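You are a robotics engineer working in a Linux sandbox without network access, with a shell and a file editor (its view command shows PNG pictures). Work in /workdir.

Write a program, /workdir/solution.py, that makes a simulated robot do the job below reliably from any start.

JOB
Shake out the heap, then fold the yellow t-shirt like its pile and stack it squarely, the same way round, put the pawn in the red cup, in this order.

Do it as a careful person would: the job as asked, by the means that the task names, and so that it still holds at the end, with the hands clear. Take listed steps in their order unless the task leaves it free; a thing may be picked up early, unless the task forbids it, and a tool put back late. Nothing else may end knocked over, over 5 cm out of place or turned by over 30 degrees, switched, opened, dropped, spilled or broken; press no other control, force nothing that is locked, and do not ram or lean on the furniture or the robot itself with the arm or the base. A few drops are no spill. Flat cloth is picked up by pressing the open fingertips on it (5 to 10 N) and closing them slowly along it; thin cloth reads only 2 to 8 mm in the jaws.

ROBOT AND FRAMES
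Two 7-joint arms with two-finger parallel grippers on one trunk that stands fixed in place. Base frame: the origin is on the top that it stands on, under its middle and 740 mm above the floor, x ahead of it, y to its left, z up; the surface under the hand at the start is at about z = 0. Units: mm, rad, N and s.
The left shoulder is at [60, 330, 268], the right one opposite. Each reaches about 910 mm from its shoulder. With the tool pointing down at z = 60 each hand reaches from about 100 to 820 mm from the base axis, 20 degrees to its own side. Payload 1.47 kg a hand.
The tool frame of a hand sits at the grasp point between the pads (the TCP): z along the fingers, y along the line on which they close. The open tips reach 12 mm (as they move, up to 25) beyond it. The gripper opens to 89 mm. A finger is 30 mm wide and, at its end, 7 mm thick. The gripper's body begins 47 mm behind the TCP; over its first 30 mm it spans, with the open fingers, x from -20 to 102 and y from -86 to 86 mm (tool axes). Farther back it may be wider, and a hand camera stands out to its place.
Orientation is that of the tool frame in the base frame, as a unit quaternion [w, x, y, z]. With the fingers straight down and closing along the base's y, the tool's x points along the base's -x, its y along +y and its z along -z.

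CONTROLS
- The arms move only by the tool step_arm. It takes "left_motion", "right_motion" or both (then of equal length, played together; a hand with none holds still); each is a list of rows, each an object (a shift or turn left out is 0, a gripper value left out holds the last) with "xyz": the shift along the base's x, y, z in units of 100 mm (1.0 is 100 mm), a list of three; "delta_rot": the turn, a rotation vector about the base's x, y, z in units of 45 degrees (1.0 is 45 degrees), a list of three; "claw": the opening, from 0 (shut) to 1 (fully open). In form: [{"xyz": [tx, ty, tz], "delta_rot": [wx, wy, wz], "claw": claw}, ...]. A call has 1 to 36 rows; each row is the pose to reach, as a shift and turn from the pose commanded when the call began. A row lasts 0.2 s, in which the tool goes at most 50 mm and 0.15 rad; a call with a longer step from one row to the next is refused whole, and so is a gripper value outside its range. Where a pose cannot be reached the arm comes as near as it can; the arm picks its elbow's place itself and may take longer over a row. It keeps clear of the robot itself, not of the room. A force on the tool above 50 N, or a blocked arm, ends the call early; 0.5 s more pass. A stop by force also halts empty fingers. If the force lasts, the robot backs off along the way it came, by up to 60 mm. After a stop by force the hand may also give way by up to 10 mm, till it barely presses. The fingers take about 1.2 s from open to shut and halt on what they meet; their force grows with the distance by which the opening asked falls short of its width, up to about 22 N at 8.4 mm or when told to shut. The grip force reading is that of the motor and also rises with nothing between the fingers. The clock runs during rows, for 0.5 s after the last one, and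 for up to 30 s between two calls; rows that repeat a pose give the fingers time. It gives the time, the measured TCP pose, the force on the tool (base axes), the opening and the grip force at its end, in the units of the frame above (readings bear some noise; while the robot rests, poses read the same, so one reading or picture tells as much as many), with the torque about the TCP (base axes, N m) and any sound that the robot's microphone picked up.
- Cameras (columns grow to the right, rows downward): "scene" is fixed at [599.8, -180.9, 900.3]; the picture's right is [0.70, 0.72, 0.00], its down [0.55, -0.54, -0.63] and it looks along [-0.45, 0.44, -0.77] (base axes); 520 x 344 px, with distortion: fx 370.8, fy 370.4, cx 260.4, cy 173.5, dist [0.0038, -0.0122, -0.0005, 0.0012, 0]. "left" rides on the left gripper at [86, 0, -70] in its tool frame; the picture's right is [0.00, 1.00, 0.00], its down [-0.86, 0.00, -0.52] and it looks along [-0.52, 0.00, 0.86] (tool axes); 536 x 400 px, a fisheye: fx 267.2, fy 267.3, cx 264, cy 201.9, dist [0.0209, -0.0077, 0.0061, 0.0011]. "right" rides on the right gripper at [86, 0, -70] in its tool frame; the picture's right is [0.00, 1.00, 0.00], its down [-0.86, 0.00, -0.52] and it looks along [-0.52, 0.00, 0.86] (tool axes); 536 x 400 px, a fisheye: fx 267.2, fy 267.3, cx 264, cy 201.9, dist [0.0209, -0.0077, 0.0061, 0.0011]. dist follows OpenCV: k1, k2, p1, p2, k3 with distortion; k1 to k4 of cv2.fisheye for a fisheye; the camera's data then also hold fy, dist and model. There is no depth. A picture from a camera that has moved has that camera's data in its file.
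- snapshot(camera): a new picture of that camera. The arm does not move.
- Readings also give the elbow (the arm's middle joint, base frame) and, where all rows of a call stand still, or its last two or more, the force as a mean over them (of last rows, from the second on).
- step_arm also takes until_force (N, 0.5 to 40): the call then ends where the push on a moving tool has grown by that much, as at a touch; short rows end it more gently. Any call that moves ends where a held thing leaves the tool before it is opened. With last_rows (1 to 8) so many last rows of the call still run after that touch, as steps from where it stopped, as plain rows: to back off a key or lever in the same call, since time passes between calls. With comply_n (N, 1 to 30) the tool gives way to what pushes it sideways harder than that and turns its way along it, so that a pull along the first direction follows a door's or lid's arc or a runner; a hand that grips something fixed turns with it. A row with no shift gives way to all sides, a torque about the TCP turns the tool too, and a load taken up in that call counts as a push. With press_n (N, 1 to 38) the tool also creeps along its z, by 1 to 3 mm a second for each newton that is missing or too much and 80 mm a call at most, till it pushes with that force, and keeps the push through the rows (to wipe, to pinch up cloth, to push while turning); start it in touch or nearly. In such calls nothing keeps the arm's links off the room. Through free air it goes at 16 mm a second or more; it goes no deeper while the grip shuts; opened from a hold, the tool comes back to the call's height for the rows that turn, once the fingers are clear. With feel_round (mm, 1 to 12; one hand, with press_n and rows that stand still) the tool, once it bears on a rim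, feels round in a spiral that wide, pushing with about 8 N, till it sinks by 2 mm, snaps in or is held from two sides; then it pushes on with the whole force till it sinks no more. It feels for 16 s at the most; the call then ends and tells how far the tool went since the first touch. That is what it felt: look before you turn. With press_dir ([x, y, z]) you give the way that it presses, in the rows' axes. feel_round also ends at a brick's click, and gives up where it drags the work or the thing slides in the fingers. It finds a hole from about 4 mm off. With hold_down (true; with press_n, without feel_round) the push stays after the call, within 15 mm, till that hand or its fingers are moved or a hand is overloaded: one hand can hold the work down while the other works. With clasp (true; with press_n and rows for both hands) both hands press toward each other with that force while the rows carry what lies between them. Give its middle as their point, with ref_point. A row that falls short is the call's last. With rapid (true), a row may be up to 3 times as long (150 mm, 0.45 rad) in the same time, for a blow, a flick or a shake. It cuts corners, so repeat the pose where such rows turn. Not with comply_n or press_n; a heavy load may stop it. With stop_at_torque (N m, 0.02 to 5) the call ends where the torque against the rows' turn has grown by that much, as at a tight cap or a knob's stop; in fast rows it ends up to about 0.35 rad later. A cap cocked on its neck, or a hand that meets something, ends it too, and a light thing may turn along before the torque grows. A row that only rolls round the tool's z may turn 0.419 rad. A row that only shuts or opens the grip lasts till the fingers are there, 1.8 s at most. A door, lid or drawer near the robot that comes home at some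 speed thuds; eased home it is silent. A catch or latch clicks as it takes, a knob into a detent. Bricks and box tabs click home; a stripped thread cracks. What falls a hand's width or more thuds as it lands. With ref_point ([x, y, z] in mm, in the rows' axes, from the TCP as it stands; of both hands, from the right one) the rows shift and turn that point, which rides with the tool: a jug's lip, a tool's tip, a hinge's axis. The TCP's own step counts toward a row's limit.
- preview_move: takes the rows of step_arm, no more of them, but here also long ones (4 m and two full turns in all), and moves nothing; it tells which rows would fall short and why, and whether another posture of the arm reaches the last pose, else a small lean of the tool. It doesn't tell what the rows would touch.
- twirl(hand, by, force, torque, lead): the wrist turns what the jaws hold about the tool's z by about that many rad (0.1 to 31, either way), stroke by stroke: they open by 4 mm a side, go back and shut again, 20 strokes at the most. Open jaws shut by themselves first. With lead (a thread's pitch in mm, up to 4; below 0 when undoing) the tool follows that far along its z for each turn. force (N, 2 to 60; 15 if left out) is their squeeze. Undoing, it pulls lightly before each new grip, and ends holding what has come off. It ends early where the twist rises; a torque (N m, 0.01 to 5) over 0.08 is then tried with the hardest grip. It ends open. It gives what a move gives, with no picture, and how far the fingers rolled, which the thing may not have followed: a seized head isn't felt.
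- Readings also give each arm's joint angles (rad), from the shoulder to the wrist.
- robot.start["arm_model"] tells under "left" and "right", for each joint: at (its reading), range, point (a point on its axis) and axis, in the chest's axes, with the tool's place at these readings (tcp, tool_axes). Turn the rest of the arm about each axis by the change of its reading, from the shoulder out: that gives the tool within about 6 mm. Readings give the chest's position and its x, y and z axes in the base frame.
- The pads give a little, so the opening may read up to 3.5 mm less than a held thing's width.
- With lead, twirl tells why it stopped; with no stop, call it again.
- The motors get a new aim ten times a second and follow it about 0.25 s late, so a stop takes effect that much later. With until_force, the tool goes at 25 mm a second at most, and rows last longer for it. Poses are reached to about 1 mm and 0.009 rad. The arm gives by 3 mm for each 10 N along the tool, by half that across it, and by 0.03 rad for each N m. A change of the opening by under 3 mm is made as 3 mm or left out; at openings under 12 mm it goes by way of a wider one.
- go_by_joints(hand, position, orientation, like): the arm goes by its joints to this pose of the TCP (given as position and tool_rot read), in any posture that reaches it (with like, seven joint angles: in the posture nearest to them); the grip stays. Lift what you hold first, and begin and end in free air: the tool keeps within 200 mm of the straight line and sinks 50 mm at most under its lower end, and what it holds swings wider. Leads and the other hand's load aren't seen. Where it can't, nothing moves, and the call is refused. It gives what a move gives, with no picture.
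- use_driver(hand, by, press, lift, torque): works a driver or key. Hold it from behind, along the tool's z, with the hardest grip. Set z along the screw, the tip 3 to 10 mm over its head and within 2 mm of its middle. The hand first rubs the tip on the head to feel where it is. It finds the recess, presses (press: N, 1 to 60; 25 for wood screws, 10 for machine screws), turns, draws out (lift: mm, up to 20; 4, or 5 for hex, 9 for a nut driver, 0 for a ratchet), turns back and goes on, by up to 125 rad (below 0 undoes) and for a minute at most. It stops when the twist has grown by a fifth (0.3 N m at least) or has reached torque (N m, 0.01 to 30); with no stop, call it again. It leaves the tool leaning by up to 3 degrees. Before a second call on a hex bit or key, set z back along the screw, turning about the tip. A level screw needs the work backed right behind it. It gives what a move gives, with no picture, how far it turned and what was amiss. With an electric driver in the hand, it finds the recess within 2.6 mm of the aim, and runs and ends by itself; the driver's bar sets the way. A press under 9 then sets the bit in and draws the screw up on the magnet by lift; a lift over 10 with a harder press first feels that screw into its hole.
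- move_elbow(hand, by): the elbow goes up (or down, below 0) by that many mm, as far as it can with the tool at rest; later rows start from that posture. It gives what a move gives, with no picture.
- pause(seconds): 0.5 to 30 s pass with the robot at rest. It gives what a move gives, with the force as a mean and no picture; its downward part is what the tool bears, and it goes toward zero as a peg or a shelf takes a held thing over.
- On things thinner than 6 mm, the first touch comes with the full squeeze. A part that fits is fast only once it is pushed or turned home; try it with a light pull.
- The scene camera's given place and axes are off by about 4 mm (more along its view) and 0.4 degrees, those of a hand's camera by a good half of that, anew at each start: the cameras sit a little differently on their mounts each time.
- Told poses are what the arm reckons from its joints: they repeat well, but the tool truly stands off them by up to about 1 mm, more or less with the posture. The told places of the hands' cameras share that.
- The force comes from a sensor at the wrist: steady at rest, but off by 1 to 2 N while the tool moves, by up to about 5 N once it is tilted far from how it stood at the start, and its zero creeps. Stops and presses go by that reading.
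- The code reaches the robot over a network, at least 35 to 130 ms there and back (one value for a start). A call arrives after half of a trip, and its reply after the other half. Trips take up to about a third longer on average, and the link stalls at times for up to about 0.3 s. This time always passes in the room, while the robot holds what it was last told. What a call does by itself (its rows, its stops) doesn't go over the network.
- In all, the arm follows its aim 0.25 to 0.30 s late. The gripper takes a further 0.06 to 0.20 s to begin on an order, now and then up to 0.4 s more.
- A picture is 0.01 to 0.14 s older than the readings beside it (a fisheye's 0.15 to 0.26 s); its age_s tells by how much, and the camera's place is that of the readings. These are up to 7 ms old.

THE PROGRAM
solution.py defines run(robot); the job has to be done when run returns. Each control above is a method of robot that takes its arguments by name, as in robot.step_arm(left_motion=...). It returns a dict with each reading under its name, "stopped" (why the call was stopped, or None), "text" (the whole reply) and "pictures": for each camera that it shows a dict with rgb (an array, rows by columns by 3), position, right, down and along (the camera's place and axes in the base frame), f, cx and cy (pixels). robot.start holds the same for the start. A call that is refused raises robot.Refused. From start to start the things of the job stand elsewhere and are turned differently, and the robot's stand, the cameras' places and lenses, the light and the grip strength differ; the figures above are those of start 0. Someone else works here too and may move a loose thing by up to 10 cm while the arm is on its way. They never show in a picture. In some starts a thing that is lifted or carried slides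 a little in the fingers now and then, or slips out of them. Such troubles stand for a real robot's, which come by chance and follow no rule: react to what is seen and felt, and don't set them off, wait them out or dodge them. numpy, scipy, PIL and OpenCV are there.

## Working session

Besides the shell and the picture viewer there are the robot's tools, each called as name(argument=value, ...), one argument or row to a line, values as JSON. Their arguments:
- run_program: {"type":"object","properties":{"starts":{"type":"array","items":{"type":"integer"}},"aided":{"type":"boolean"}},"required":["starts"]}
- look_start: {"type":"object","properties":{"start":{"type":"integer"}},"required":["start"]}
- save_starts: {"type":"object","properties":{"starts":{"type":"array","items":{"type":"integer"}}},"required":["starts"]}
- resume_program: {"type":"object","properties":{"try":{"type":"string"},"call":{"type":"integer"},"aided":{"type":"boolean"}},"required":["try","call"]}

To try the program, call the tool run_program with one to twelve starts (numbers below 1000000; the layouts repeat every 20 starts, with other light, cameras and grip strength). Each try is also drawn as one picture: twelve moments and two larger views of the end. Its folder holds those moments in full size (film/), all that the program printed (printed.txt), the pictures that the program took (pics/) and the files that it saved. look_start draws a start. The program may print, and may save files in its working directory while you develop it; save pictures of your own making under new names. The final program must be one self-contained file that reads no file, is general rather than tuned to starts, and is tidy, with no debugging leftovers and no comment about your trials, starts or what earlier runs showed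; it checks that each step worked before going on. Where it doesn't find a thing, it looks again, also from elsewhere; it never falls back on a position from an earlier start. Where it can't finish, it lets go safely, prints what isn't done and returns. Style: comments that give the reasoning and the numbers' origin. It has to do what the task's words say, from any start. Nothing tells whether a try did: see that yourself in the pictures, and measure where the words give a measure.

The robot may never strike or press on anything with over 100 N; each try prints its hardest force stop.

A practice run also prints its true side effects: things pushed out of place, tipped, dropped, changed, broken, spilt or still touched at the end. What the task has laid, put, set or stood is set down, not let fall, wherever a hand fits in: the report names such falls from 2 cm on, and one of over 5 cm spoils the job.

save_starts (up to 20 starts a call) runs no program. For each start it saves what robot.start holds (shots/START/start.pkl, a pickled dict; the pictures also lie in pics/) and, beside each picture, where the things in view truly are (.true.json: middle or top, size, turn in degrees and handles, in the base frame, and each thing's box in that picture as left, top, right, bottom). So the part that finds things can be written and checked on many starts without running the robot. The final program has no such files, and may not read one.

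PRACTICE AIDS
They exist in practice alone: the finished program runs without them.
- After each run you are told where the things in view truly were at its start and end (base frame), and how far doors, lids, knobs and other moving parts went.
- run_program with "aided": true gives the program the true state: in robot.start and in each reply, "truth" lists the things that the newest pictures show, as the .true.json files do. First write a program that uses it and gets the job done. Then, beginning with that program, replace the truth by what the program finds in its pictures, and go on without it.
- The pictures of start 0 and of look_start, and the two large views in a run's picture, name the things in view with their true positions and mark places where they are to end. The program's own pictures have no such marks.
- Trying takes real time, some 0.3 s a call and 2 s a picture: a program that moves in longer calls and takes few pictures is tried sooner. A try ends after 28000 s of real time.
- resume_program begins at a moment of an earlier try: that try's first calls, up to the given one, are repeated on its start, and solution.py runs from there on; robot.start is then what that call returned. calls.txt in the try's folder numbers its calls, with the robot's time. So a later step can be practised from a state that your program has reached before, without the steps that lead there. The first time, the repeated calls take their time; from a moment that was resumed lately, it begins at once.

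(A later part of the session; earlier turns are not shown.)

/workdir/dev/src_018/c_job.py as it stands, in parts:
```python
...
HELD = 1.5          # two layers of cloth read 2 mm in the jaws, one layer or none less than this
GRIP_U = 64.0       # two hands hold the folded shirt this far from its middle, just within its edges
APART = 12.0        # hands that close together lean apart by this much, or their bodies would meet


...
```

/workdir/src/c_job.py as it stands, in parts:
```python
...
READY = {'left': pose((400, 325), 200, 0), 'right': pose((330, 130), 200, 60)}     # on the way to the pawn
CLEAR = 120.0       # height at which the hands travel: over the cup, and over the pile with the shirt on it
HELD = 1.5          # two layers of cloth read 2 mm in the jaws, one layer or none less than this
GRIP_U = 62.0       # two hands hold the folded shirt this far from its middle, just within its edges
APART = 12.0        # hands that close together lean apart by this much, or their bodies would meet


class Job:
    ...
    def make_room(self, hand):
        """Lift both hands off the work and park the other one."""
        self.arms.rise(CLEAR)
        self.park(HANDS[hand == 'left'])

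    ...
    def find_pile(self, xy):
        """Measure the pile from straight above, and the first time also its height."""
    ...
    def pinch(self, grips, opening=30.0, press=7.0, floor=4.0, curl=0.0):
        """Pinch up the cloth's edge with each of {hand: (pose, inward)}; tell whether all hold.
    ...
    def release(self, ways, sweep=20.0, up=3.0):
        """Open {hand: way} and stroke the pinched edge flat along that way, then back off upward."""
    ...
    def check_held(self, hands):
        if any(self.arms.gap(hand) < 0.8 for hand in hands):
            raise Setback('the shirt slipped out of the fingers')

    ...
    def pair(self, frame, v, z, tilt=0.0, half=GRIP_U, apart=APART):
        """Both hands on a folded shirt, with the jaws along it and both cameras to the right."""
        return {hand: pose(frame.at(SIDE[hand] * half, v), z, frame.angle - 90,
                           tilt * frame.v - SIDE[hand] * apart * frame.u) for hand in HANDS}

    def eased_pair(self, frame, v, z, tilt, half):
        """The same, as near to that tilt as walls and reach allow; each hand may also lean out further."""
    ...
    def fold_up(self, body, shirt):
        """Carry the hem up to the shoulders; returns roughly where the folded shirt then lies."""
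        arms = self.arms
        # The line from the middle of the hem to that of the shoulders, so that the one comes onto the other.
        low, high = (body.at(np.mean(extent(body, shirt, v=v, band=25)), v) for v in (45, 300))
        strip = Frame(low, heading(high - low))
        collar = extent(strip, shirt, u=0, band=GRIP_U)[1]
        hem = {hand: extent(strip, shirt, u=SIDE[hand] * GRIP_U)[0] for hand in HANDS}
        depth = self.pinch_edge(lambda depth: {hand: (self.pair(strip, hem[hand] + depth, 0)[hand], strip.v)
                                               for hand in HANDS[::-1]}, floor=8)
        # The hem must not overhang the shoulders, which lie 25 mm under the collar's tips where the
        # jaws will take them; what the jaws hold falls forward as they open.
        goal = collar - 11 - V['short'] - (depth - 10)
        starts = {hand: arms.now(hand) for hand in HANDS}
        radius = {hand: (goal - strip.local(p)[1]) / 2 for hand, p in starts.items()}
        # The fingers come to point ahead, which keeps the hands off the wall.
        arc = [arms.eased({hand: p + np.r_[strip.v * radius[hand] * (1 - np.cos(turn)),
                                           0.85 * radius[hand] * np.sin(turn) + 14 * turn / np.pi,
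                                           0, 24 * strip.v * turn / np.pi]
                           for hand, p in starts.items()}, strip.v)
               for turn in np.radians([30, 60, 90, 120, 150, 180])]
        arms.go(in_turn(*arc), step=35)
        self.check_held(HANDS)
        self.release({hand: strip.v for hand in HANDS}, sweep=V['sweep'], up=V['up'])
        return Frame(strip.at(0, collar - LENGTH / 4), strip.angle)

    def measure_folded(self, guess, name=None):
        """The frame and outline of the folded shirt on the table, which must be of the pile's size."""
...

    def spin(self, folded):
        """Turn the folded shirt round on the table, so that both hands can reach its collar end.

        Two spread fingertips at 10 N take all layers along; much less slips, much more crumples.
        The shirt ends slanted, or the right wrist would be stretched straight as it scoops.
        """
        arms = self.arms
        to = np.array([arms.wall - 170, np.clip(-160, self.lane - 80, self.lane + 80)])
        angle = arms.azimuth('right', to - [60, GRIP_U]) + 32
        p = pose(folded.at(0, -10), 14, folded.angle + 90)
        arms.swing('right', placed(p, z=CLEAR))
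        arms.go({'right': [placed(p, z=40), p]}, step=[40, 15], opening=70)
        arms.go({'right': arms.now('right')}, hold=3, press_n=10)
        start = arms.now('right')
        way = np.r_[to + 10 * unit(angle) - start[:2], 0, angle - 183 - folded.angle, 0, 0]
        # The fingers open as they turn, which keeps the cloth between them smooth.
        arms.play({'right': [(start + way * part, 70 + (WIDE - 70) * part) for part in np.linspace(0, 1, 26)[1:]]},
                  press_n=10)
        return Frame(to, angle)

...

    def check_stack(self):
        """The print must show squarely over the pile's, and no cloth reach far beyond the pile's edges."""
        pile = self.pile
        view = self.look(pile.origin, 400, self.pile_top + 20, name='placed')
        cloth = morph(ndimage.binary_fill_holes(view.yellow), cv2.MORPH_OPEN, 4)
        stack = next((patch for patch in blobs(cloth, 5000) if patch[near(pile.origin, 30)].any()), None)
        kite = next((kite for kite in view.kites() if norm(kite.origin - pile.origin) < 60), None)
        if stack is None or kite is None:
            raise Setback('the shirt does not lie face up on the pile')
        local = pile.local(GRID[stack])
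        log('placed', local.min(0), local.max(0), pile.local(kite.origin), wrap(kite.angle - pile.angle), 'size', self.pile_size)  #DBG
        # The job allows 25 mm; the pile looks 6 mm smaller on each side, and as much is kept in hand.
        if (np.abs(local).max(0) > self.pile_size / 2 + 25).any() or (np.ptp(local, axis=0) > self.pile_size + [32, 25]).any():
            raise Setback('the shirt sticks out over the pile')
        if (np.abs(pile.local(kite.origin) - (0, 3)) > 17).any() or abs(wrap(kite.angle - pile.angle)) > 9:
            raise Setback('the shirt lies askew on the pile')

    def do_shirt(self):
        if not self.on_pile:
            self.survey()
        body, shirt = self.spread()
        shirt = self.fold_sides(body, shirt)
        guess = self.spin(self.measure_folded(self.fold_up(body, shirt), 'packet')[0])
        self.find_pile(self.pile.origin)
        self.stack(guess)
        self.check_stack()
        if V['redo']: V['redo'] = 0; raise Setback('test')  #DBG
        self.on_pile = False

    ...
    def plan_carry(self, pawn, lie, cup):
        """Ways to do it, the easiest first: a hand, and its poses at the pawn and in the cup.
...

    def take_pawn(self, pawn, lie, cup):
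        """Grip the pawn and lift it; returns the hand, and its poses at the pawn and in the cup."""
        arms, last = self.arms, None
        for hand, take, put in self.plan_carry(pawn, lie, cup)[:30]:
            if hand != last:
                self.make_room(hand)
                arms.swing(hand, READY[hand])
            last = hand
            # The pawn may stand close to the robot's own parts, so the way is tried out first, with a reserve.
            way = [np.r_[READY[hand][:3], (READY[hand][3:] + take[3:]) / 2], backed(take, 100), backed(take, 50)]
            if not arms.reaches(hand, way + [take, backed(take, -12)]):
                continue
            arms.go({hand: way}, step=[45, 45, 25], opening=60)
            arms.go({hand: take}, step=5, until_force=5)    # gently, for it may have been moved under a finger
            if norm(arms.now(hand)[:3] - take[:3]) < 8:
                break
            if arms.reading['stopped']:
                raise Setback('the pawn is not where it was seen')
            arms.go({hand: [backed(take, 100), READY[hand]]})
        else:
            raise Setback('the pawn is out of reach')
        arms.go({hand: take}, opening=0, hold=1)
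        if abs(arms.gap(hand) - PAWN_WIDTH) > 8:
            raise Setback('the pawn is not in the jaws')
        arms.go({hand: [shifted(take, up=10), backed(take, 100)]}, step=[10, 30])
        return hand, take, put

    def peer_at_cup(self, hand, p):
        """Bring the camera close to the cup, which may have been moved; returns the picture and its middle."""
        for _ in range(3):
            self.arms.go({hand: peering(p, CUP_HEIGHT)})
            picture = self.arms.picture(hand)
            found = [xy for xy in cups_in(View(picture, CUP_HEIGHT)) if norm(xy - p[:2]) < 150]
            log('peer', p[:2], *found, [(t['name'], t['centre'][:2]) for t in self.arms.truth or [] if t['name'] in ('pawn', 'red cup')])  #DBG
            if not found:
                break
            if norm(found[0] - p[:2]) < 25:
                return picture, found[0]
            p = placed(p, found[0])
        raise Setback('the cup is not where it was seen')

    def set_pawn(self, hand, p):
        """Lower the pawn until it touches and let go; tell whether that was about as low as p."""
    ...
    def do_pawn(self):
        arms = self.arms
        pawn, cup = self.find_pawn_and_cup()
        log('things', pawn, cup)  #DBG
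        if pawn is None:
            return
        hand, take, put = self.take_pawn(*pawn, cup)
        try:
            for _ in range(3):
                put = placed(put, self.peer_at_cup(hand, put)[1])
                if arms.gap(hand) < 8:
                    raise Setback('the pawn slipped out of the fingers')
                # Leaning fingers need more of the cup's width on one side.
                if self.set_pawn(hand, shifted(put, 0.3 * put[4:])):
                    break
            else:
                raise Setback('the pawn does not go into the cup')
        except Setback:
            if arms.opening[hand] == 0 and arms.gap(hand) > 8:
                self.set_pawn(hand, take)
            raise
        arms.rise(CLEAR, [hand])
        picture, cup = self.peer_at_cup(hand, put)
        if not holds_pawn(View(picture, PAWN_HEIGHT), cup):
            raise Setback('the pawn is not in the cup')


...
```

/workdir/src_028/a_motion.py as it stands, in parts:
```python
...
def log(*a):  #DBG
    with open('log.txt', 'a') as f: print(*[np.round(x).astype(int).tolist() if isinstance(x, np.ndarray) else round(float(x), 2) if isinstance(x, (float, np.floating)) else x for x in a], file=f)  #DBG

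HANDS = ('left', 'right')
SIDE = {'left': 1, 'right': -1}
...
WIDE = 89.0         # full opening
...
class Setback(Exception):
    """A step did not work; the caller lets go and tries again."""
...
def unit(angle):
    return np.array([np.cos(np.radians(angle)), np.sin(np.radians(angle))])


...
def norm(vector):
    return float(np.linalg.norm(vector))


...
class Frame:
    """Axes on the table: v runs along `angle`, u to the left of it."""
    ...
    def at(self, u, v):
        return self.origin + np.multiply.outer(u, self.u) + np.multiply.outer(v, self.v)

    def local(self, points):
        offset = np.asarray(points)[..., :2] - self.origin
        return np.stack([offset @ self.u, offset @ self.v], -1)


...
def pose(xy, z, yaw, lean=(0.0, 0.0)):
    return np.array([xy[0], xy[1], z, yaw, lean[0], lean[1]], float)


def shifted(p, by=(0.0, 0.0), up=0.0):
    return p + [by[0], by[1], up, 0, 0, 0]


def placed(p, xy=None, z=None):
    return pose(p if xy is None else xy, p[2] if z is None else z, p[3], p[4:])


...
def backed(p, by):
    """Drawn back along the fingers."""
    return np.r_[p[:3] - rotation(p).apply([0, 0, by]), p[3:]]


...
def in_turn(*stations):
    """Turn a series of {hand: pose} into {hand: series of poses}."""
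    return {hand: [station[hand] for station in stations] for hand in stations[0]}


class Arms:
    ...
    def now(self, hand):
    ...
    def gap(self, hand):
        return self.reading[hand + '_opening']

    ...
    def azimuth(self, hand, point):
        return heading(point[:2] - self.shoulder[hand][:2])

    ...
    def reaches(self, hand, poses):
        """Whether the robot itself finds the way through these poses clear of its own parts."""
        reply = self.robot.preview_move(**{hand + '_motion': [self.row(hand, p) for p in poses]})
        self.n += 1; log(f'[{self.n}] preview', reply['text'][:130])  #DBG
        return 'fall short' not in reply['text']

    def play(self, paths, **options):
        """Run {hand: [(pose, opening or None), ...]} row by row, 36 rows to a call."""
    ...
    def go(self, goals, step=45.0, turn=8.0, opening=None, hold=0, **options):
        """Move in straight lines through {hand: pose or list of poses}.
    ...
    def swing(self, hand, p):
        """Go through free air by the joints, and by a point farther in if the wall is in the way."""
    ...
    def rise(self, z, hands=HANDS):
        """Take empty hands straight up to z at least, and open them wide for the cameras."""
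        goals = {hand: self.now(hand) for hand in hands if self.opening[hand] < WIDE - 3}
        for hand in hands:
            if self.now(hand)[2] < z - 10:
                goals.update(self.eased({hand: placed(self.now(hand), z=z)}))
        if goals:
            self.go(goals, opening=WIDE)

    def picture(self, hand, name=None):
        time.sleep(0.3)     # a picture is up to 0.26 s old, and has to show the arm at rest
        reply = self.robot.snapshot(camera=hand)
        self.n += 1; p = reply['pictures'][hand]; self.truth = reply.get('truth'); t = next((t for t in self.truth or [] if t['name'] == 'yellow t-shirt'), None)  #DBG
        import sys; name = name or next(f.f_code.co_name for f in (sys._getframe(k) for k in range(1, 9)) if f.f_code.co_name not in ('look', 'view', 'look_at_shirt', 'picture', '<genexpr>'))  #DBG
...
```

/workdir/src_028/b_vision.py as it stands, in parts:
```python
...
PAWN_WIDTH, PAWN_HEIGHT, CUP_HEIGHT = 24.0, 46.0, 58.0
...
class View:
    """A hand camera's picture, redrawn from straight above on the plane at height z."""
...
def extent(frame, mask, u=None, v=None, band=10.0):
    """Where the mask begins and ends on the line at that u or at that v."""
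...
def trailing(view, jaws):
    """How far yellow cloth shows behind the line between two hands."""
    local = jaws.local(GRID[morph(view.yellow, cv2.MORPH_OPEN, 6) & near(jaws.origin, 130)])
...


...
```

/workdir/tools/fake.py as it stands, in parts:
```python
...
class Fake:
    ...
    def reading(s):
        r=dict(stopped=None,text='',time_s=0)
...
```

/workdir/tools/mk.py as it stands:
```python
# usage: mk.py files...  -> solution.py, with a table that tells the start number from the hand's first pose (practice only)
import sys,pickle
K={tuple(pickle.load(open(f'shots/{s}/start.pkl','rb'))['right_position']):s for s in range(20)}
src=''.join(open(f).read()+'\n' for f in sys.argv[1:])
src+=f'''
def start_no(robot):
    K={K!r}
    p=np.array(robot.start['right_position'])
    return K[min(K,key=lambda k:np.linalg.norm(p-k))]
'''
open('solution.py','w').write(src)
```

View /tmp/z.png

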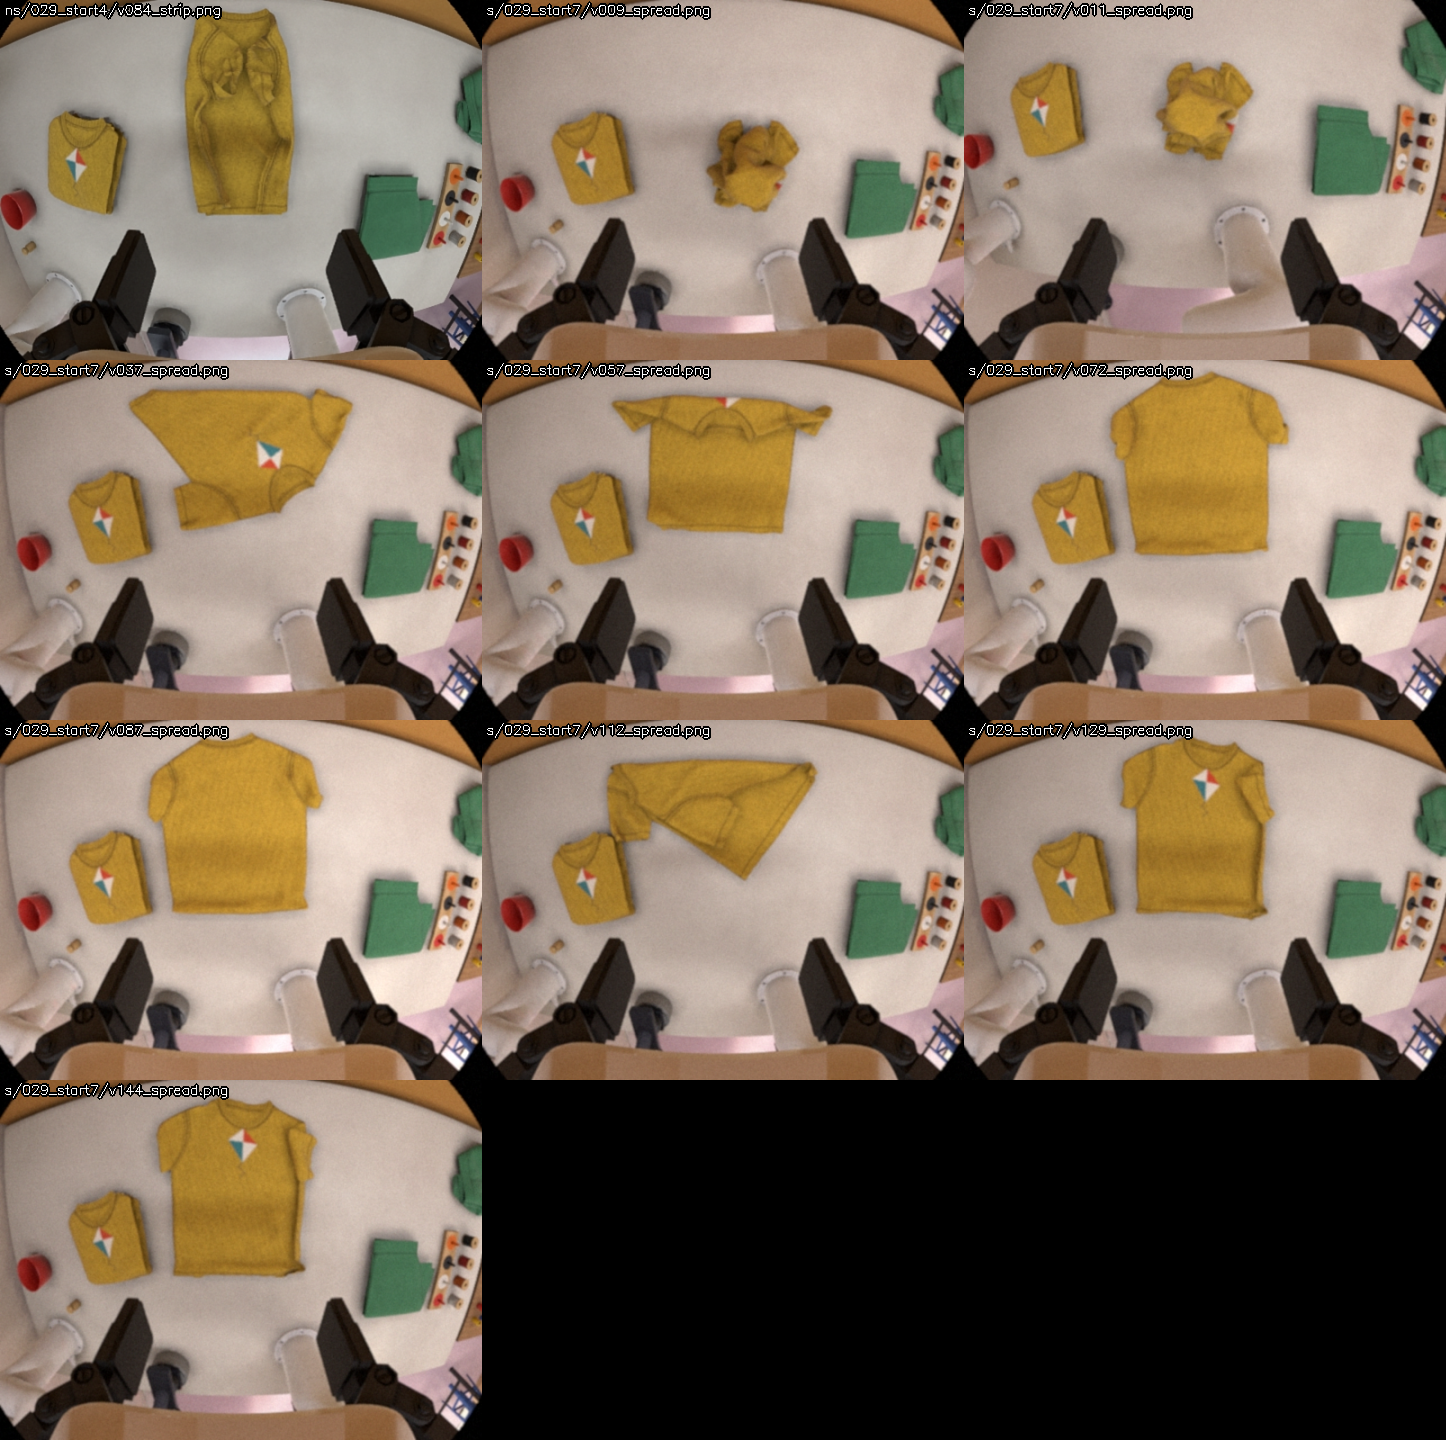

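```bash
cd /workdir; python3 - <<'EOF'
p='src/c_job.py';s=open(p).read()
def rep(a,b,n=1):
    global s
    assert s.count(a)==n,(a,s.count(a));s=s.replace(a,b)
def between(a,b,new):
    global s
    i=s.index(a);j=s.index(b,i);s=s[:i]+new+s[j:]
rep('''GRIP_U = 62.0       # two hands hold the folded shirt this far from its middle, just within its edges
APART = 12.0        # hands that close together lean apart by this much, or their bodies would meet
''','''GRIP_U = 64.0       # two hands hold the folded shirt this far from its middle, just within its edges
APART = 14.0        # hands that close together lean apart by this much, which leaves 15 mm between them
''')
rep('''        # The hem must not overhang the shoulders, which lie 25 mm under the collar's tips where the
        # jaws will take them; what the jaws hold falls forward as they open.
        goal = collar - 11 - V['short'] - (depth - 10)
''','''        # The hem is to end 30 mm short of the collar's tips: it gains 20 mm when the shirt is turned
        # over, and must still lie under the jaws. What the jaws hold falls forward as they open.
        goal = collar - V['short'] - depth
''')
rep('''sweep=V['sweep'], up=V['up'])''','''sweep=30, up=-8)''')
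between('    def spin(self','    def check_stack','''    def spin(self, folded, goal):
        """Turn the folded shirt on the table from one frame to another, both with v toward the fold.

        Two spread fingertips at 10 N take all layers along; much less slips, much more crumples.
        """
        arms = self.arms
        p = pose(folded.at(0, 10), 14, folded.angle - 90)
        arms.swing('right', placed(p, z=CLEAR))
        arms.go({'right': [placed(p, z=40), p]}, step=[40, 15], opening=70)
        arms.go({'right': arms.now('right')}, hold=3, press_n=10)
        start = arms.now('right')
        # The cloth lags by about 5 degrees. The fingers open as they turn, which keeps it smooth.
        way = np.r_[goal.at(0, 10) - start[:2], 0, goal.angle - folded.angle - 5, 0, 0]
        parts = np.linspace(0, 1, 6 + int(abs(way[3]) / 7))[1:]
        arms.play({'right': [(start + way * part, 70 + (WIDE - 70) * part) for part in parts]}, press_n=10)

    def scoop(self, folded, shirt, depth):
        """Take all layers at both shoulders, one hand after the other, and lift them a little.

        Returns the v at which the hands then hold, or None if a layer stayed behind and all was laid back.
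        """
        arms = self.arms
        edges = {hand: extent(folded, shirt, u=SIDE[hand] * GRIP_U, band=12)[0] for hand in HANDS}
        # Both take it equally far from the fold, or it would hang and lie askew.
        line = np.mean(list(edges.values())) + depth
        for hand in HANDS[::-1]:
            p = pose(folded.at(SIDE[hand] * GRIP_U, line), 0, folded.angle - 90, 15 * folded.v)
            self.pinch({hand: (p, folded.v)}, opening=line - edges[hand] + 12, press=8, curl=16)
            p = shifted(arms.now(hand), up=6)
            p[4:] = 15 * folded.v - SIDE[hand] * (22 if hand == 'right' else 5) * folded.u    # room for the other
            arms.go({hand: p})
        v = np.mean([folded.local(arms.now(hand))[1] for hand in HANDS])
        if all(arms.gap(hand) > HELD for hand in HANDS):
            arms.go(self.eased_pair(folded, v + 25, 70, 10, GRIP_U + 2), step=25)
            # What the jaws hold shows up to 20 mm behind them; a layer left on the table, 36 mm or more.
            jaws = Frame(np.mean([arms.now(hand)[:2] for hand in HANDS], 0), folded.angle)
            behind = trailing(View(arms.picture('right', 'lifted'), 3), jaws)
            log('left behind', behind)  #DBG
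            if behind < 28:
                return v
        arms.go(self.pair(folded, v - 12, 18), step=20)
        self.release({hand: -folded.v for hand in HANDS})
        return None

    def lay_on_pile(self, folded, v, hanging):
        """Hang the folded shirt by its collar end and lay it on the pile, which turns it face up.

        The jaws hold it at v, with a length of `hanging` below them.
        """
        arms, pile = self.arms, self.pile
        half = GRIP_U + 4.5     # a little taut
        carry = self.pile_top + hanging + 50
        arms.go(in_turn(self.eased_pair(folded, v + 60, 190, 0, half), self.eased_pair(folded, v + 40, carry, 0, half)),
                step=30)
        self.check_held(HANDS)
        start, edge = folded.at(0, v + 40), Frame(pile.at(0, -self.pile_size[1] / 2), pile.angle)
        route = [Frame(start + part * (edge.origin - start), folded.angle + part * (pile.angle - folded.angle))
                 for part in (0.2, 0.4, 0.6, 0.8, 1)]
        self.on_pile = True
        # The fingers come to point back along the cloth where they can; then the cloth swings out.
        arms.go(in_turn(*(self.eased_pair(frame, 0, carry, -8 * (index + 1), half) for index, frame in enumerate(route))),
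                step=[35, 35, 35, 30, 20], hold=3)
        self.check_held(HANDS)
        # The fold meets the pile at its near edge, and the hands sweep forward and down round it.
        stations = [self.eased_pair(edge, ahead * hanging, self.pile_top + up * hanging, -40, half)
                    for ahead, up in ((0.03, 1.05), (0.51, 0.8), (0.84, 0.48), (0.96, 0.23))]
        # The last pose must leave room for the stroke with which the hands let go.
        stations.append({hand: placed(p, p[:2] - 30 * pile.v, self.pile_top + 17)
                         for hand, p in self.eased_pair(edge, hanging + 30, self.pile_top + 70, -40, half).items()})
        arms.go(in_turn(*stations), step=[15, 20, 25, 15, 10])
        self.check_held(HANDS)
        self.release({hand: pile.v for hand in HANDS}, sweep=30)

    def stack(self, folded):
        """Turn the collar end toward the robot, where both hands reach it, and carry it to the pile."""
        arms = self.arms
        to = np.array([arms.wall - 170, np.clip(-160, self.lane - 80, self.lane + 80)])
        # Slanted, or the right wrist would be stretched straight as it scoops.
        goal = Frame(to, arms.azimuth('right', to - [60, GRIP_U]) + 32)
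        self.spin(Frame(folded.origin, folded.angle + 180), goal)
        self.find_pile(self.pile.origin)
        for depth in V['depth'] + np.array([0, 8, 4]):
            folded, shirt = self.measure_folded(goal, 'spun')
            if folded.angle > goal.angle + 9:   # the left hand would meet the right forearm
                self.spin(folded, goal)
                folded, shirt = self.measure_folded(goal, 'spun')
            v = self.scoop(folded, shirt, depth)
            if v is not None:
                log('held', v, 64)  #DBG
                return self.lay_on_pile(folded, v, extent(folded, shirt, u=0, band=GRIP_U)[1] - v)
        raise Setback('the folded shirt could not be picked up whole')

''')
rep('''        guess = self.spin(self.measure_folded(self.fold_up(body, shirt), 'packet')[0])
        self.find_pile(self.pile.origin)
        self.stack(guess)
''','''        self.stack(self.measure_folded(self.fold_up(body, shirt), 'packet')[0])
''')
between('    def take_pawn','    def peer_at_cup','''    @staticmethod
    def way_in(hand, take):
        """From the open table down along the fingers, to 50 mm short of the pawn."""
        return [np.r_[READY[hand][:3], (READY[hand][3:] + take[3:]) / 2], backed(take, 100), backed(take, 50)]

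    def take_pawn(self, pawn, lie, cup):
        """Grip the pawn and lift it; returns the hand, and its poses at the pawn and in the cup."""
        arms, last = self.arms, None
        for hand, take, put in self.plan_carry(pawn, lie, cup)[:30]:
            if hand != last:
                self.make_room(hand)
                arms.swing(hand, READY[hand])
            last = hand
            # The pawn may stand close to the robot's own parts, so the way is tried out first, with
            # a reserve, and the hand leaves by the same way.
            way = self.way_in(hand, take)
            if not arms.reaches(hand, way + [take, backed(take, -12)]):
                continue
            arms.go({hand: way}, step=[45, 45, 25], opening=60)
            arms.go({hand: take}, step=5, until_force=5)    # gently, for it may have been moved under a finger
            touched, arrived = arms.reading['stopped'], norm(arms.now(hand)[:3] - take[:3]) < 8
            if arrived:
                arms.go({hand: take}, opening=0, hold=1)
            held = arrived and abs(arms.gap(hand) - PAWN_WIDTH) < 8
            if not held:
                arms.go({hand: arms.now(hand)}, opening=60, hold=2)
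            arms.go({hand: way[::-1]}, step=[15, 30, 45])
            if held:
                return hand, take, put
            if touched or arrived:
                raise Setback('the pawn is not where it was seen')
        raise Setback('the pawn is out of reach')

    def put_back(self, hand, take):
        """Stand the pawn where it was taken."""
        arms, way = self.arms, self.way_in(hand, take)
        arms.go({hand: way}, step=[45, 45, 25])
        arms.go({hand: backed(take, -4)}, step=5, until_force=5)
        arms.go({hand: arms.now(hand)}, opening=60, hold=2)
        arms.go({hand: way[::-1]}, step=[15, 30, 45])

''')
rep('''                self.set_pawn(hand, take)
''','''                self.put_back(hand, take)
''')
open(p,'w').write(s)
p='src/a_motion.py';s=open(p).read()
rep('''        if goals:
            self.go(goals, opening=WIDE)
''','''        try:
            if goals:
                self.go(goals, opening=WIDE)
        except Setback:     # the other arm may be overhead: slant away from its shoulder
            for hand, p in goals.items():
                self.go({hand: shifted(p, 70 * unit(self.azimuth(HANDS[hand == 'left'], p)))}, opening=WIDE)
''')
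open(p,'w').write(s)
EOF
cat > src/v3.py <<'EOF'
V=dict(limit=330,redo=0,short=31,depth=42)
VARIANTS={}
EOF
python3 tools/mk.py src/a_motion.py src/b_vision.py src/v3.py src/c_job.py; python3 -c "import ast;ast.parse(open('solution.py').read())"; cat tools/t_lay.py | head -50; cat tools/t_carry.py | head -40; sed -n 1,30p tools/fake.py
```

```text
import sys;sys.path.insert(0,'/workdir/tools')
from fake import *;from env import src
g=src('a_motion','b_vision','v3','c_job');g['Arms'].note=lambda *a:None
pose,Frame=g['pose'],g['Frame']
LANE={0:-50,6:-55,16:-55,1:-175,2:-160,3:-180,4:-175,9:-180,5:-205,7:-185,8:-180,10:-270,11:-250,12:-180,13:-295,14:-260,15:-180,17:-205,18:-165,19:-295}
def trial(s,d=(0,0,0),verbose=False,back=170,off=32,ty=-160):
    f=Fake();j=g['Job'](f);a=j.arms;a.reading=f.reading();x,y,an=np.add(PILES[s],d)
    a.wall=728 if s in(0,6,16,3,4,9) else 678;a.free_y=455 if s not in (0,6,16) else 600
    j.pile=Frame((x,y),an);j.pile_size=np.array([166.,189]);j.pile_top=40;j.lane=LANE[s]
    to=np.array([a.wall-back,np.clip(ty,j.lane-80,j.lane+80)]);folded=Frame(to+[10,0],a.azimuth('right',to-[60,62])+off+3)
    for h in f.q: a.by_joints(h,g['PARK'][h])
    f.reset()
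    shirt=g['hull_region'](g['box_corners'](folded,(90,95)))
    g['View']=lambda *a:type('V',(),{'yellow':np.zeros(g['GRID'].shape[:2])});a.picture=lambda *a:None
    try:
        v,half=j.scoop(folded,shirt,40);m1=dict(f.m);f.reset()
        j.lay_on_pile(folded,v,half+5);last=[a.now(h)[4:].round().tolist() for h in f.q];a.rise(120);r=''
    except g['Setback'] as e: r=str(e);m1=dict(f.m);last=''
    fm=lambda m:f"left {m['left']:.0f} far {m['far']-a.wall:.0f} q6 {m['q6']:.2f} err {m['err']:.0f} q4 {m['q4']:.2f}-{m['q4max']:.2f}"
    print(s,d,back,off,ty,'| scoop',fm(m1),'| lay',fm(f.m),last,r)
    if verbose:
        for t in f.trace: print(t)
if __name__=='__main__':
    for s in range(20): trial(s)
import sys;sys.path.insert(0,'/workdir/tools')
from fake import *;from env import src
g=src('a_motion','b_vision','v3','c_job');g['Arms'].note=lambda *a:None
pose,Frame,unit,placed,backed,peering=[g[k] for k in 'pose Frame unit placed backed peering'.split()]
T={0:((217,608),(342,625)),1:((277,366),(367,284)),2:((201,314),(409,218)),3:((210,421),(336,450)),4:((201,392),(322,367)),5:((157,268),(321,273)),6:((183,604),(457,555)),7:((175,244),(272,350)),8:((161,214),(281,384)),9:((186,430),(319,421)),10:((170,366),(354,343)),11:((194,232),(344,313)),12:((220,234),(367,291)),13:((186,369),(410,235)),14:((154,262),(336,358)),15:((294,263),(340,356)),16:((173,604),(342,578)),17:((184,282),(357,314)),18:((196,256),(388,244)),19:((171,217),(288,240))}
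for s,(pw,cup) in T.items():
    f=Fake();j=g['Job'](f);a=j.arms;a.reading=f.reading();a.wall=728 if s in(0,3,4,6,9,16) else 678;a.free_y=684 if s in(0,6,16) else 455
    j.pile=Frame(PILES[s][:2],PILES[s][2]);j.pile_size=np.array([166,189.])
    for h in f.q: a.by_joints(h,g['PARK'][h])
    plans=j.plan_carry(np.array(pw,float),None,np.array(cup,float));hand,take,put=plans[0]
    f.reset();a.swing(hand,g['READY'][hand]);r=''
    try: a.go({hand:[backed(take,100),take,backed(take,100),peering(put,58),placed(put,z=110),put,placed(put,z=120)]})
    except g['Setback'] as e: r=str(e)
    m=f.m;print(s,hand,take.round().astype(int),put.round().astype(int),f"left {m['left']:.0f} err {m['err']:.0f} q4 {m['q4']:.2f}-{m['q4max']:.2f} q6 {m['q6']:.2f}",r,''.join(p[0][0] for p in plans[:30]))
# kinematic stand-in for the robot: follows rows by pseudo-inverse, records clearances
import sys;sys.path.insert(0,'/workdir/tools')
import numpy as np,copy
from ik import fk,ik,START
from scipy.spatial.transform import Rotation as Rot
HULL=np.array([[104,0,-85],[104,0,-115],[-65,0,-125],[-65,0,-165],[0,62,-75],[0,-62,-75],[0,50,-270],[0,-50,-270],[50,0,-270],[-50,0,-270]],float)+[0,0,24.5]
class Fake:
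    class Refused(Exception): pass
    def __init__(s):
        s.start=START;s.q={h:np.array(START[h+'_joint angles']) for h in('left','right')};s.o={'left':89,'right':89};s.reset()
    def reset(s): s.m=dict(left=0,far=0,q6=9,err=0,q7=0,q4=9,q4max=0);s.trace=[]
    def rec(s,h,err=0):
        P,A,T=fk(h,s.q[h]);q=s.q[h];m=s.m
        if h=='left':
            n=A[3][:2]/np.linalg.norm(A[3][:2]);n=n*np.sign(n[1]);b=-298*np.sin(q[1])
            y=330+b*np.sin(q[0])+115*abs(n[1])+60*abs(n[0]);m['left']=max(m['left'],y);s.trace.append((round(y),P[7].round().tolist(),q.round(2).tolist()))
        m['far']=max(m['far'],(P[7]+HULL@T.T)[:,0].max());m['q6']=min(m['q6'],abs(q[5]));m['err']=max(m['err'],err*300);m['q7']=max(m['q7'],abs(q[6]));m['q4']=min(m['q4'],q[3]);m['q4max']=max(m['q4max'],q[3])
    def reading(s):
        r=dict(stopped=None,text='',time_s=0)
        for h in s.q:
            P,A,T=fk(h,s.q[h]);x,y,z,w=Rot.from_matrix(T).as_quat()
            r.update({h+'_position':P[7],h+'_tool_rot':[w,x,y,z],h+'_joint angles':s.q[h].tolist(),h+'_opening':max(5,s.o[h]),h+'_contact_force':[0,0,0],h+'_elbow':P[3]})
        return r
    def step_arm(s,**k):
        for h in s.q:
            if h+'_motion' not in k: continue
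            P,A,T=fk(h,s.q[h])
            for row in k[h+'_motion']:
                s.q[h],e,_=ik(h,s.q[h],P[7]+100*np.array(row['xyz']),Rot.from_rotvec(45*np.array(row['delta_rot']),degrees=True).as_matrix()@T,n=12);s.o[h]=89*row['claw'];s.rec(h,e)
        return s.reading()
```

```bash
cd /workdir; sed -i 's/v,half=j.scoop(folded,shirt,40)/v=j.scoop(folded,shirt,42)/; s/j.lay_on_pile(folded,v,half+5)/j.lay_on_pile(folded,v,149)/' tools/t_lay.py; python3 tools/t_lay.py 2>&1 | cut -c1-210; sed -i 's/try: a.go({hand:\[backed(take,100),take,backed(take,100),/way=j.way_in(hand,take)\n    try: a.go({hand:way+[take]+way[::-1]+[/' tools/t_carry.py; python3 tools/t_carry.py | cut -c1-130
```

```text
0 (0, 0, 0) 170 32 -160 | scoop left 457 far -32 q6 0.18 err 0 q4 1.23-2.25 | lay left 506 far -12 q6 0.46 err 0 q4 0.83-2.72 [[9.0, -11.0], [-2.0, 14.0]] 
1 (0, 0, 0) 170 32 -160 | scoop left 479 far -37 q6 0.23 err 0 q4 1.25-2.44 | lay left 478 far -12 q6 0.66 err 0 q4 1.56-2.46 [[-42.0, -5.0], [-36.0, 22.0]] 
2 (0, 0, 0) 170 32 -160 | scoop left 479 far -37 q6 0.23 err 0 q4 1.25-2.44 | lay left 478 far -12 q6 0.66 err 0 q4 1.51-2.43 [[-42.0, -7.0], [-37.0, 21.0]] 
3 (0, 0, 0) 170 32 -160 | scoop left 456 far -40 q6 0.17 err 0 q4 1.12-2.29 | lay left 472 far -11 q6 0.68 err 0 q4 0.88-2.26 [[-33.0, -19.0], [-38.0, 8.0]] 
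4 (0, 0, 0) 170 32 -160 | scoop left 456 far -40 q6 0.17 err 0 q4 1.12-2.29 | lay left 459 far -11 q6 0.68 err 0 q4 1.30-1.97 [[-31.0, -6.0], [-23.0, 21.0]] 
5 (0, 0, 0) 170 32 -160 | scoop left 479 far -37 q6 0.23 err 0 q4 1.25-2.44 | lay left 481 far -12 q6 0.66 err 0 q4 1.36-2.51 [[-35.0, -24.0], [-42.0, 3.0]] 
6 (0, 0, 0) 170 32 -160 | scoop left 457 far -34 q6 0.17 err 0 q4 1.21-2.26 | lay left 506 far -14 q6 0.56 err 0 q4 0.87-2.68 [[5.0, -13.0], [-5.0, 13.0]] 
7 (0, 0, 0) 170 32 -160 | scoop left 479 far -37 q6 0.23 err 0 q4 1.25-2.44 | lay left 477 far -12 q6 0.66 err 0 q4 1.11-2.38 [[-36.0, -22.0], [-42.0, 5.0]] 
8 (0, 0, 0) 170 32 -160 | scoop left 479 far -37 q6 0.23 err 0 q4 1.25-2.44 | lay left 477 far -12 q6 0.66 err 0 q4 1.56-2.37 [[-42.0, -8.0], [-37.0, 20.0]] 
9 (0, 0, 0) 170 32 -160 | scoop left 456 far -40 q6 0.17 err 0 q4 1.12-2.29 | lay left 472 far -11 q6 0.68 err 0 q4 1.30-2.28 [[-42.0, -5.0], [-36.0, 23.0]] 
10 (0, 0, 0) 170 32 -160 | scoop left 478 far -48 q6 0.24 err 0 q4 1.16-2.47 | lay left 473 far -12 q6 0.66 err 0 q4 1.50-2.31 [[-42.0, -8.0], [-37.0, 20.0]] 
11 (0, 0, 0) 170 32 -160 | scoop left 479 far -41 q6 0.23 err 0 q4 1.22-2.45 | lay left 477 far -11 q6 0.66 err 0 q4 1.48-2.41 [[-35.0, -23.0], [-42.0, 4.0]] 
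12 (0, 0, 0) 170 32 -160 | scoop left 479 far -37 q6 0.23 err 0 q4 1.25-2.44 | lay left 481 far -12 q6 0.66 err 0 q4 1.32-2.51 [[-38.0, -19.0], [-42.0, 8.0]] 
13 (0, 0, 0) 170 32 -160 | scoop left 479 far -52 q6 0.24 err 0 q4 1.07-2.50 | lay left 476 far -21 q6 0.68 err 0 q4 1.36-2.47 [[-30.0, -30.0], [-42.0, -5.0]] 
14 (0, 0, 0) 170 32 -160 | scoop left 479 far -45 q6 0.24 err 0 q4 1.19-2.46 | lay left 477 far -14 q6 0.66 err 0 q4 1.32-2.44 [[-33.0, -27.0], [-42.0, -1.0]] 
15 (0, 0, 0) 170 32 -160 | scoop left 479 far -37 q6 0.23 err 0 q4 1.25-2.44 | lay left 479 far -12 q6 0.66 err 0 q4 1.41-2.41 [[-39.0, -16.0], [-41.0, 12.0]] 
16 (0, 0, 0) 170 32 -160 | scoop left 457 far -34 q6 0.17 err 0 q4 1.21-2.26 | lay left 484 far -14 q6 0.67 err 0 q4 0.81-2.18 [[-33.0, -10.0], [-29.0, 26.0]] 
17 (0, 0, 0) 170 32 -160 | scoop left 479 far -37 q6 0.23 err 0 q4 1.25-2.44 | lay left 481 far -12 q6 0.66 err 0 q4 0.89-2.43 [[-19.0, -25.0], [-31.0, -0.0]] 
18 (0, 0, 0) 170 32 -160 | scoop left 479 far -37 q6 0.23 err 0 q4 1.25-2.44 | lay left 483 far -12 q6 0.66 err 0 q4 1.49-2.57 [[-41.0, -11.0], [-39.0, 17.0]] 
19 (0, 0, 0) 170 32 -160 | scoop left 479 far -52 q6 0.24 err 0 q4 1.07-2.50 | lay left 463 far -21 q6 0.68 err 0 q4 1.39-2.48 [[-42.0, -0.0], [-33.0, 26.0]] 
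0 left [217 608  13  45   0   0] [342 625  13  30   0   0] left 470 err 0 q4 1.85-2.79 q6 0.43  llllllllllllllllllllllllllllll
1 right [277 366  15  60   3   5] [367 284  15  60   3   5] left 0 err 0 q4 0.93-2.07 q6 0.84  rrrrrrrrlrrrrrlrllrrrrlrrlrrrr
2 right [201 314  15 135  -4   4] [409 218  15  60   3   5] left 0 err 0 q4 1.37-2.07 q6 0.74  rrrrlrrrrrrrrrlrrrrrrrrrrrrrrr
3 left [210 421  19 -15 -23   6] [336 450  19 -30 -21  12] left 457 err 0 q4 1.85-2.94 q6 0.86  lllrrlllllrrlllrrlllrlrrrlllll
4 right [201 392  16 135  -8   8] [322 367  16  75   3  12] left 0 err 0 q4 0.88-2.07 q6 0.84  rrrrrrrrrrrlrrrllrlrrrrrrrrlrl
5 right [157 268  16 105  -3  12] [321 273  16  60   6  10] left 0 err 0 q4 1.60-2.07 q6 0.49  rrrrrrrrrrrrrrrrrrrrrrrrrrrrrr
6 left [183 604  13  45   0   0] [457 555  13  30   0   0] left 482 err 0 q4 1.85-2.85 q6 0.44  llllllllllllllllllllllllllllll
7 right [175 244  15 105  -2   6] [272 350  15  75   2   6] left 0 err 0 q4 1.01-2.07 q6 0.62  rrrrrrrrrrrrrrrrrrrrrrrrrrrrrr
8 right [161 214  16  90   0  12] [281 384  16  45   8   8] left 0 err 0 q4 0.86-2.16 q6 0.37  rrrrrrrrrrrrrrrrrrrrrrrrrrrrrr
9 right [186 430  20 135 -21  21] [319 421  20  75   8  29] left 0 err 0 q4 0.92-2.07 q6 0.33  rrlrlrllrrrrrllllllrlrrrlllllr
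10 right [170 366  16 150 -10   6] [354 343  16  60   6  10] left 0 err 0 q4 1.06-2.07 q6 0.79  rrrlrrrrrrrrrrrrrrrrrrrrrllrrr
11 right [194 232  15  75   2   6] [344 313  15  60   3   5] left 0 err 0 q4 1.10-2.07 q6 0.59  rrrrrrrrrrrrrrrrrrrrrrrrrrrrrr
12 right [220 234  13  90   0   0] [367 291  13  60   0   0] left 0 err 0 q4 0.90-2.07 q6 0.78  rrrrrrrrrrrrrrrrrrrrrrrrrrrrrl
13 right [186 369  15 150  -5   3] [410 235  15  60   3   5] left 0 err 0 q4 0.85-2.07 q6 0.78  rrlrrrrrrrrrrrrrrrrrrlrrrrrrrr
14 right [154 262  20 -15 -29   8] [336 358  20 -45 -21  21] left 0 err 0 q4 0.83-2.07 q6 0.95  rrrrrrrrrrrrrrrrrrrrrrrrrrrllr
15 right [294 263  16  90   0  12] [340 356  16  75   3  12] left 0 err 0 q4 1.01-2.07 q6 0.55  rrlrlrrrrlrlrrlrlrllrrlrlrrlrr
16 left [173 604  13  45   0   0] [342 578  13  45   0   0] left 465 err 0 q4 1.85-2.86 q6 0.44  llllllllllllllllllllllllllllll
17 right [184 282  15 120  -3   5] [357 314  15  60   3   5] left 0 err 0 q4 1.04-2.07 q6 0.73  rrrrrrrrrrrrrrrrrrrrrlrrrrrrrr
18 right [196 256  13 105   0   0] [388 244  13  60   0   0] left 0 err 0 q4 1.20-2.07 q6 0.82  rrrrrrrrrrrrrrrrrrrrrrrlrrrrrl
19 right [171 217  13  90   0   0] [288 240  13  75   0   0] left 0 err 0 q4 1.51-2.07 q6 0.72  rrrrrrrrrrrrrrrrrrrrrrrrrrrrrr
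```

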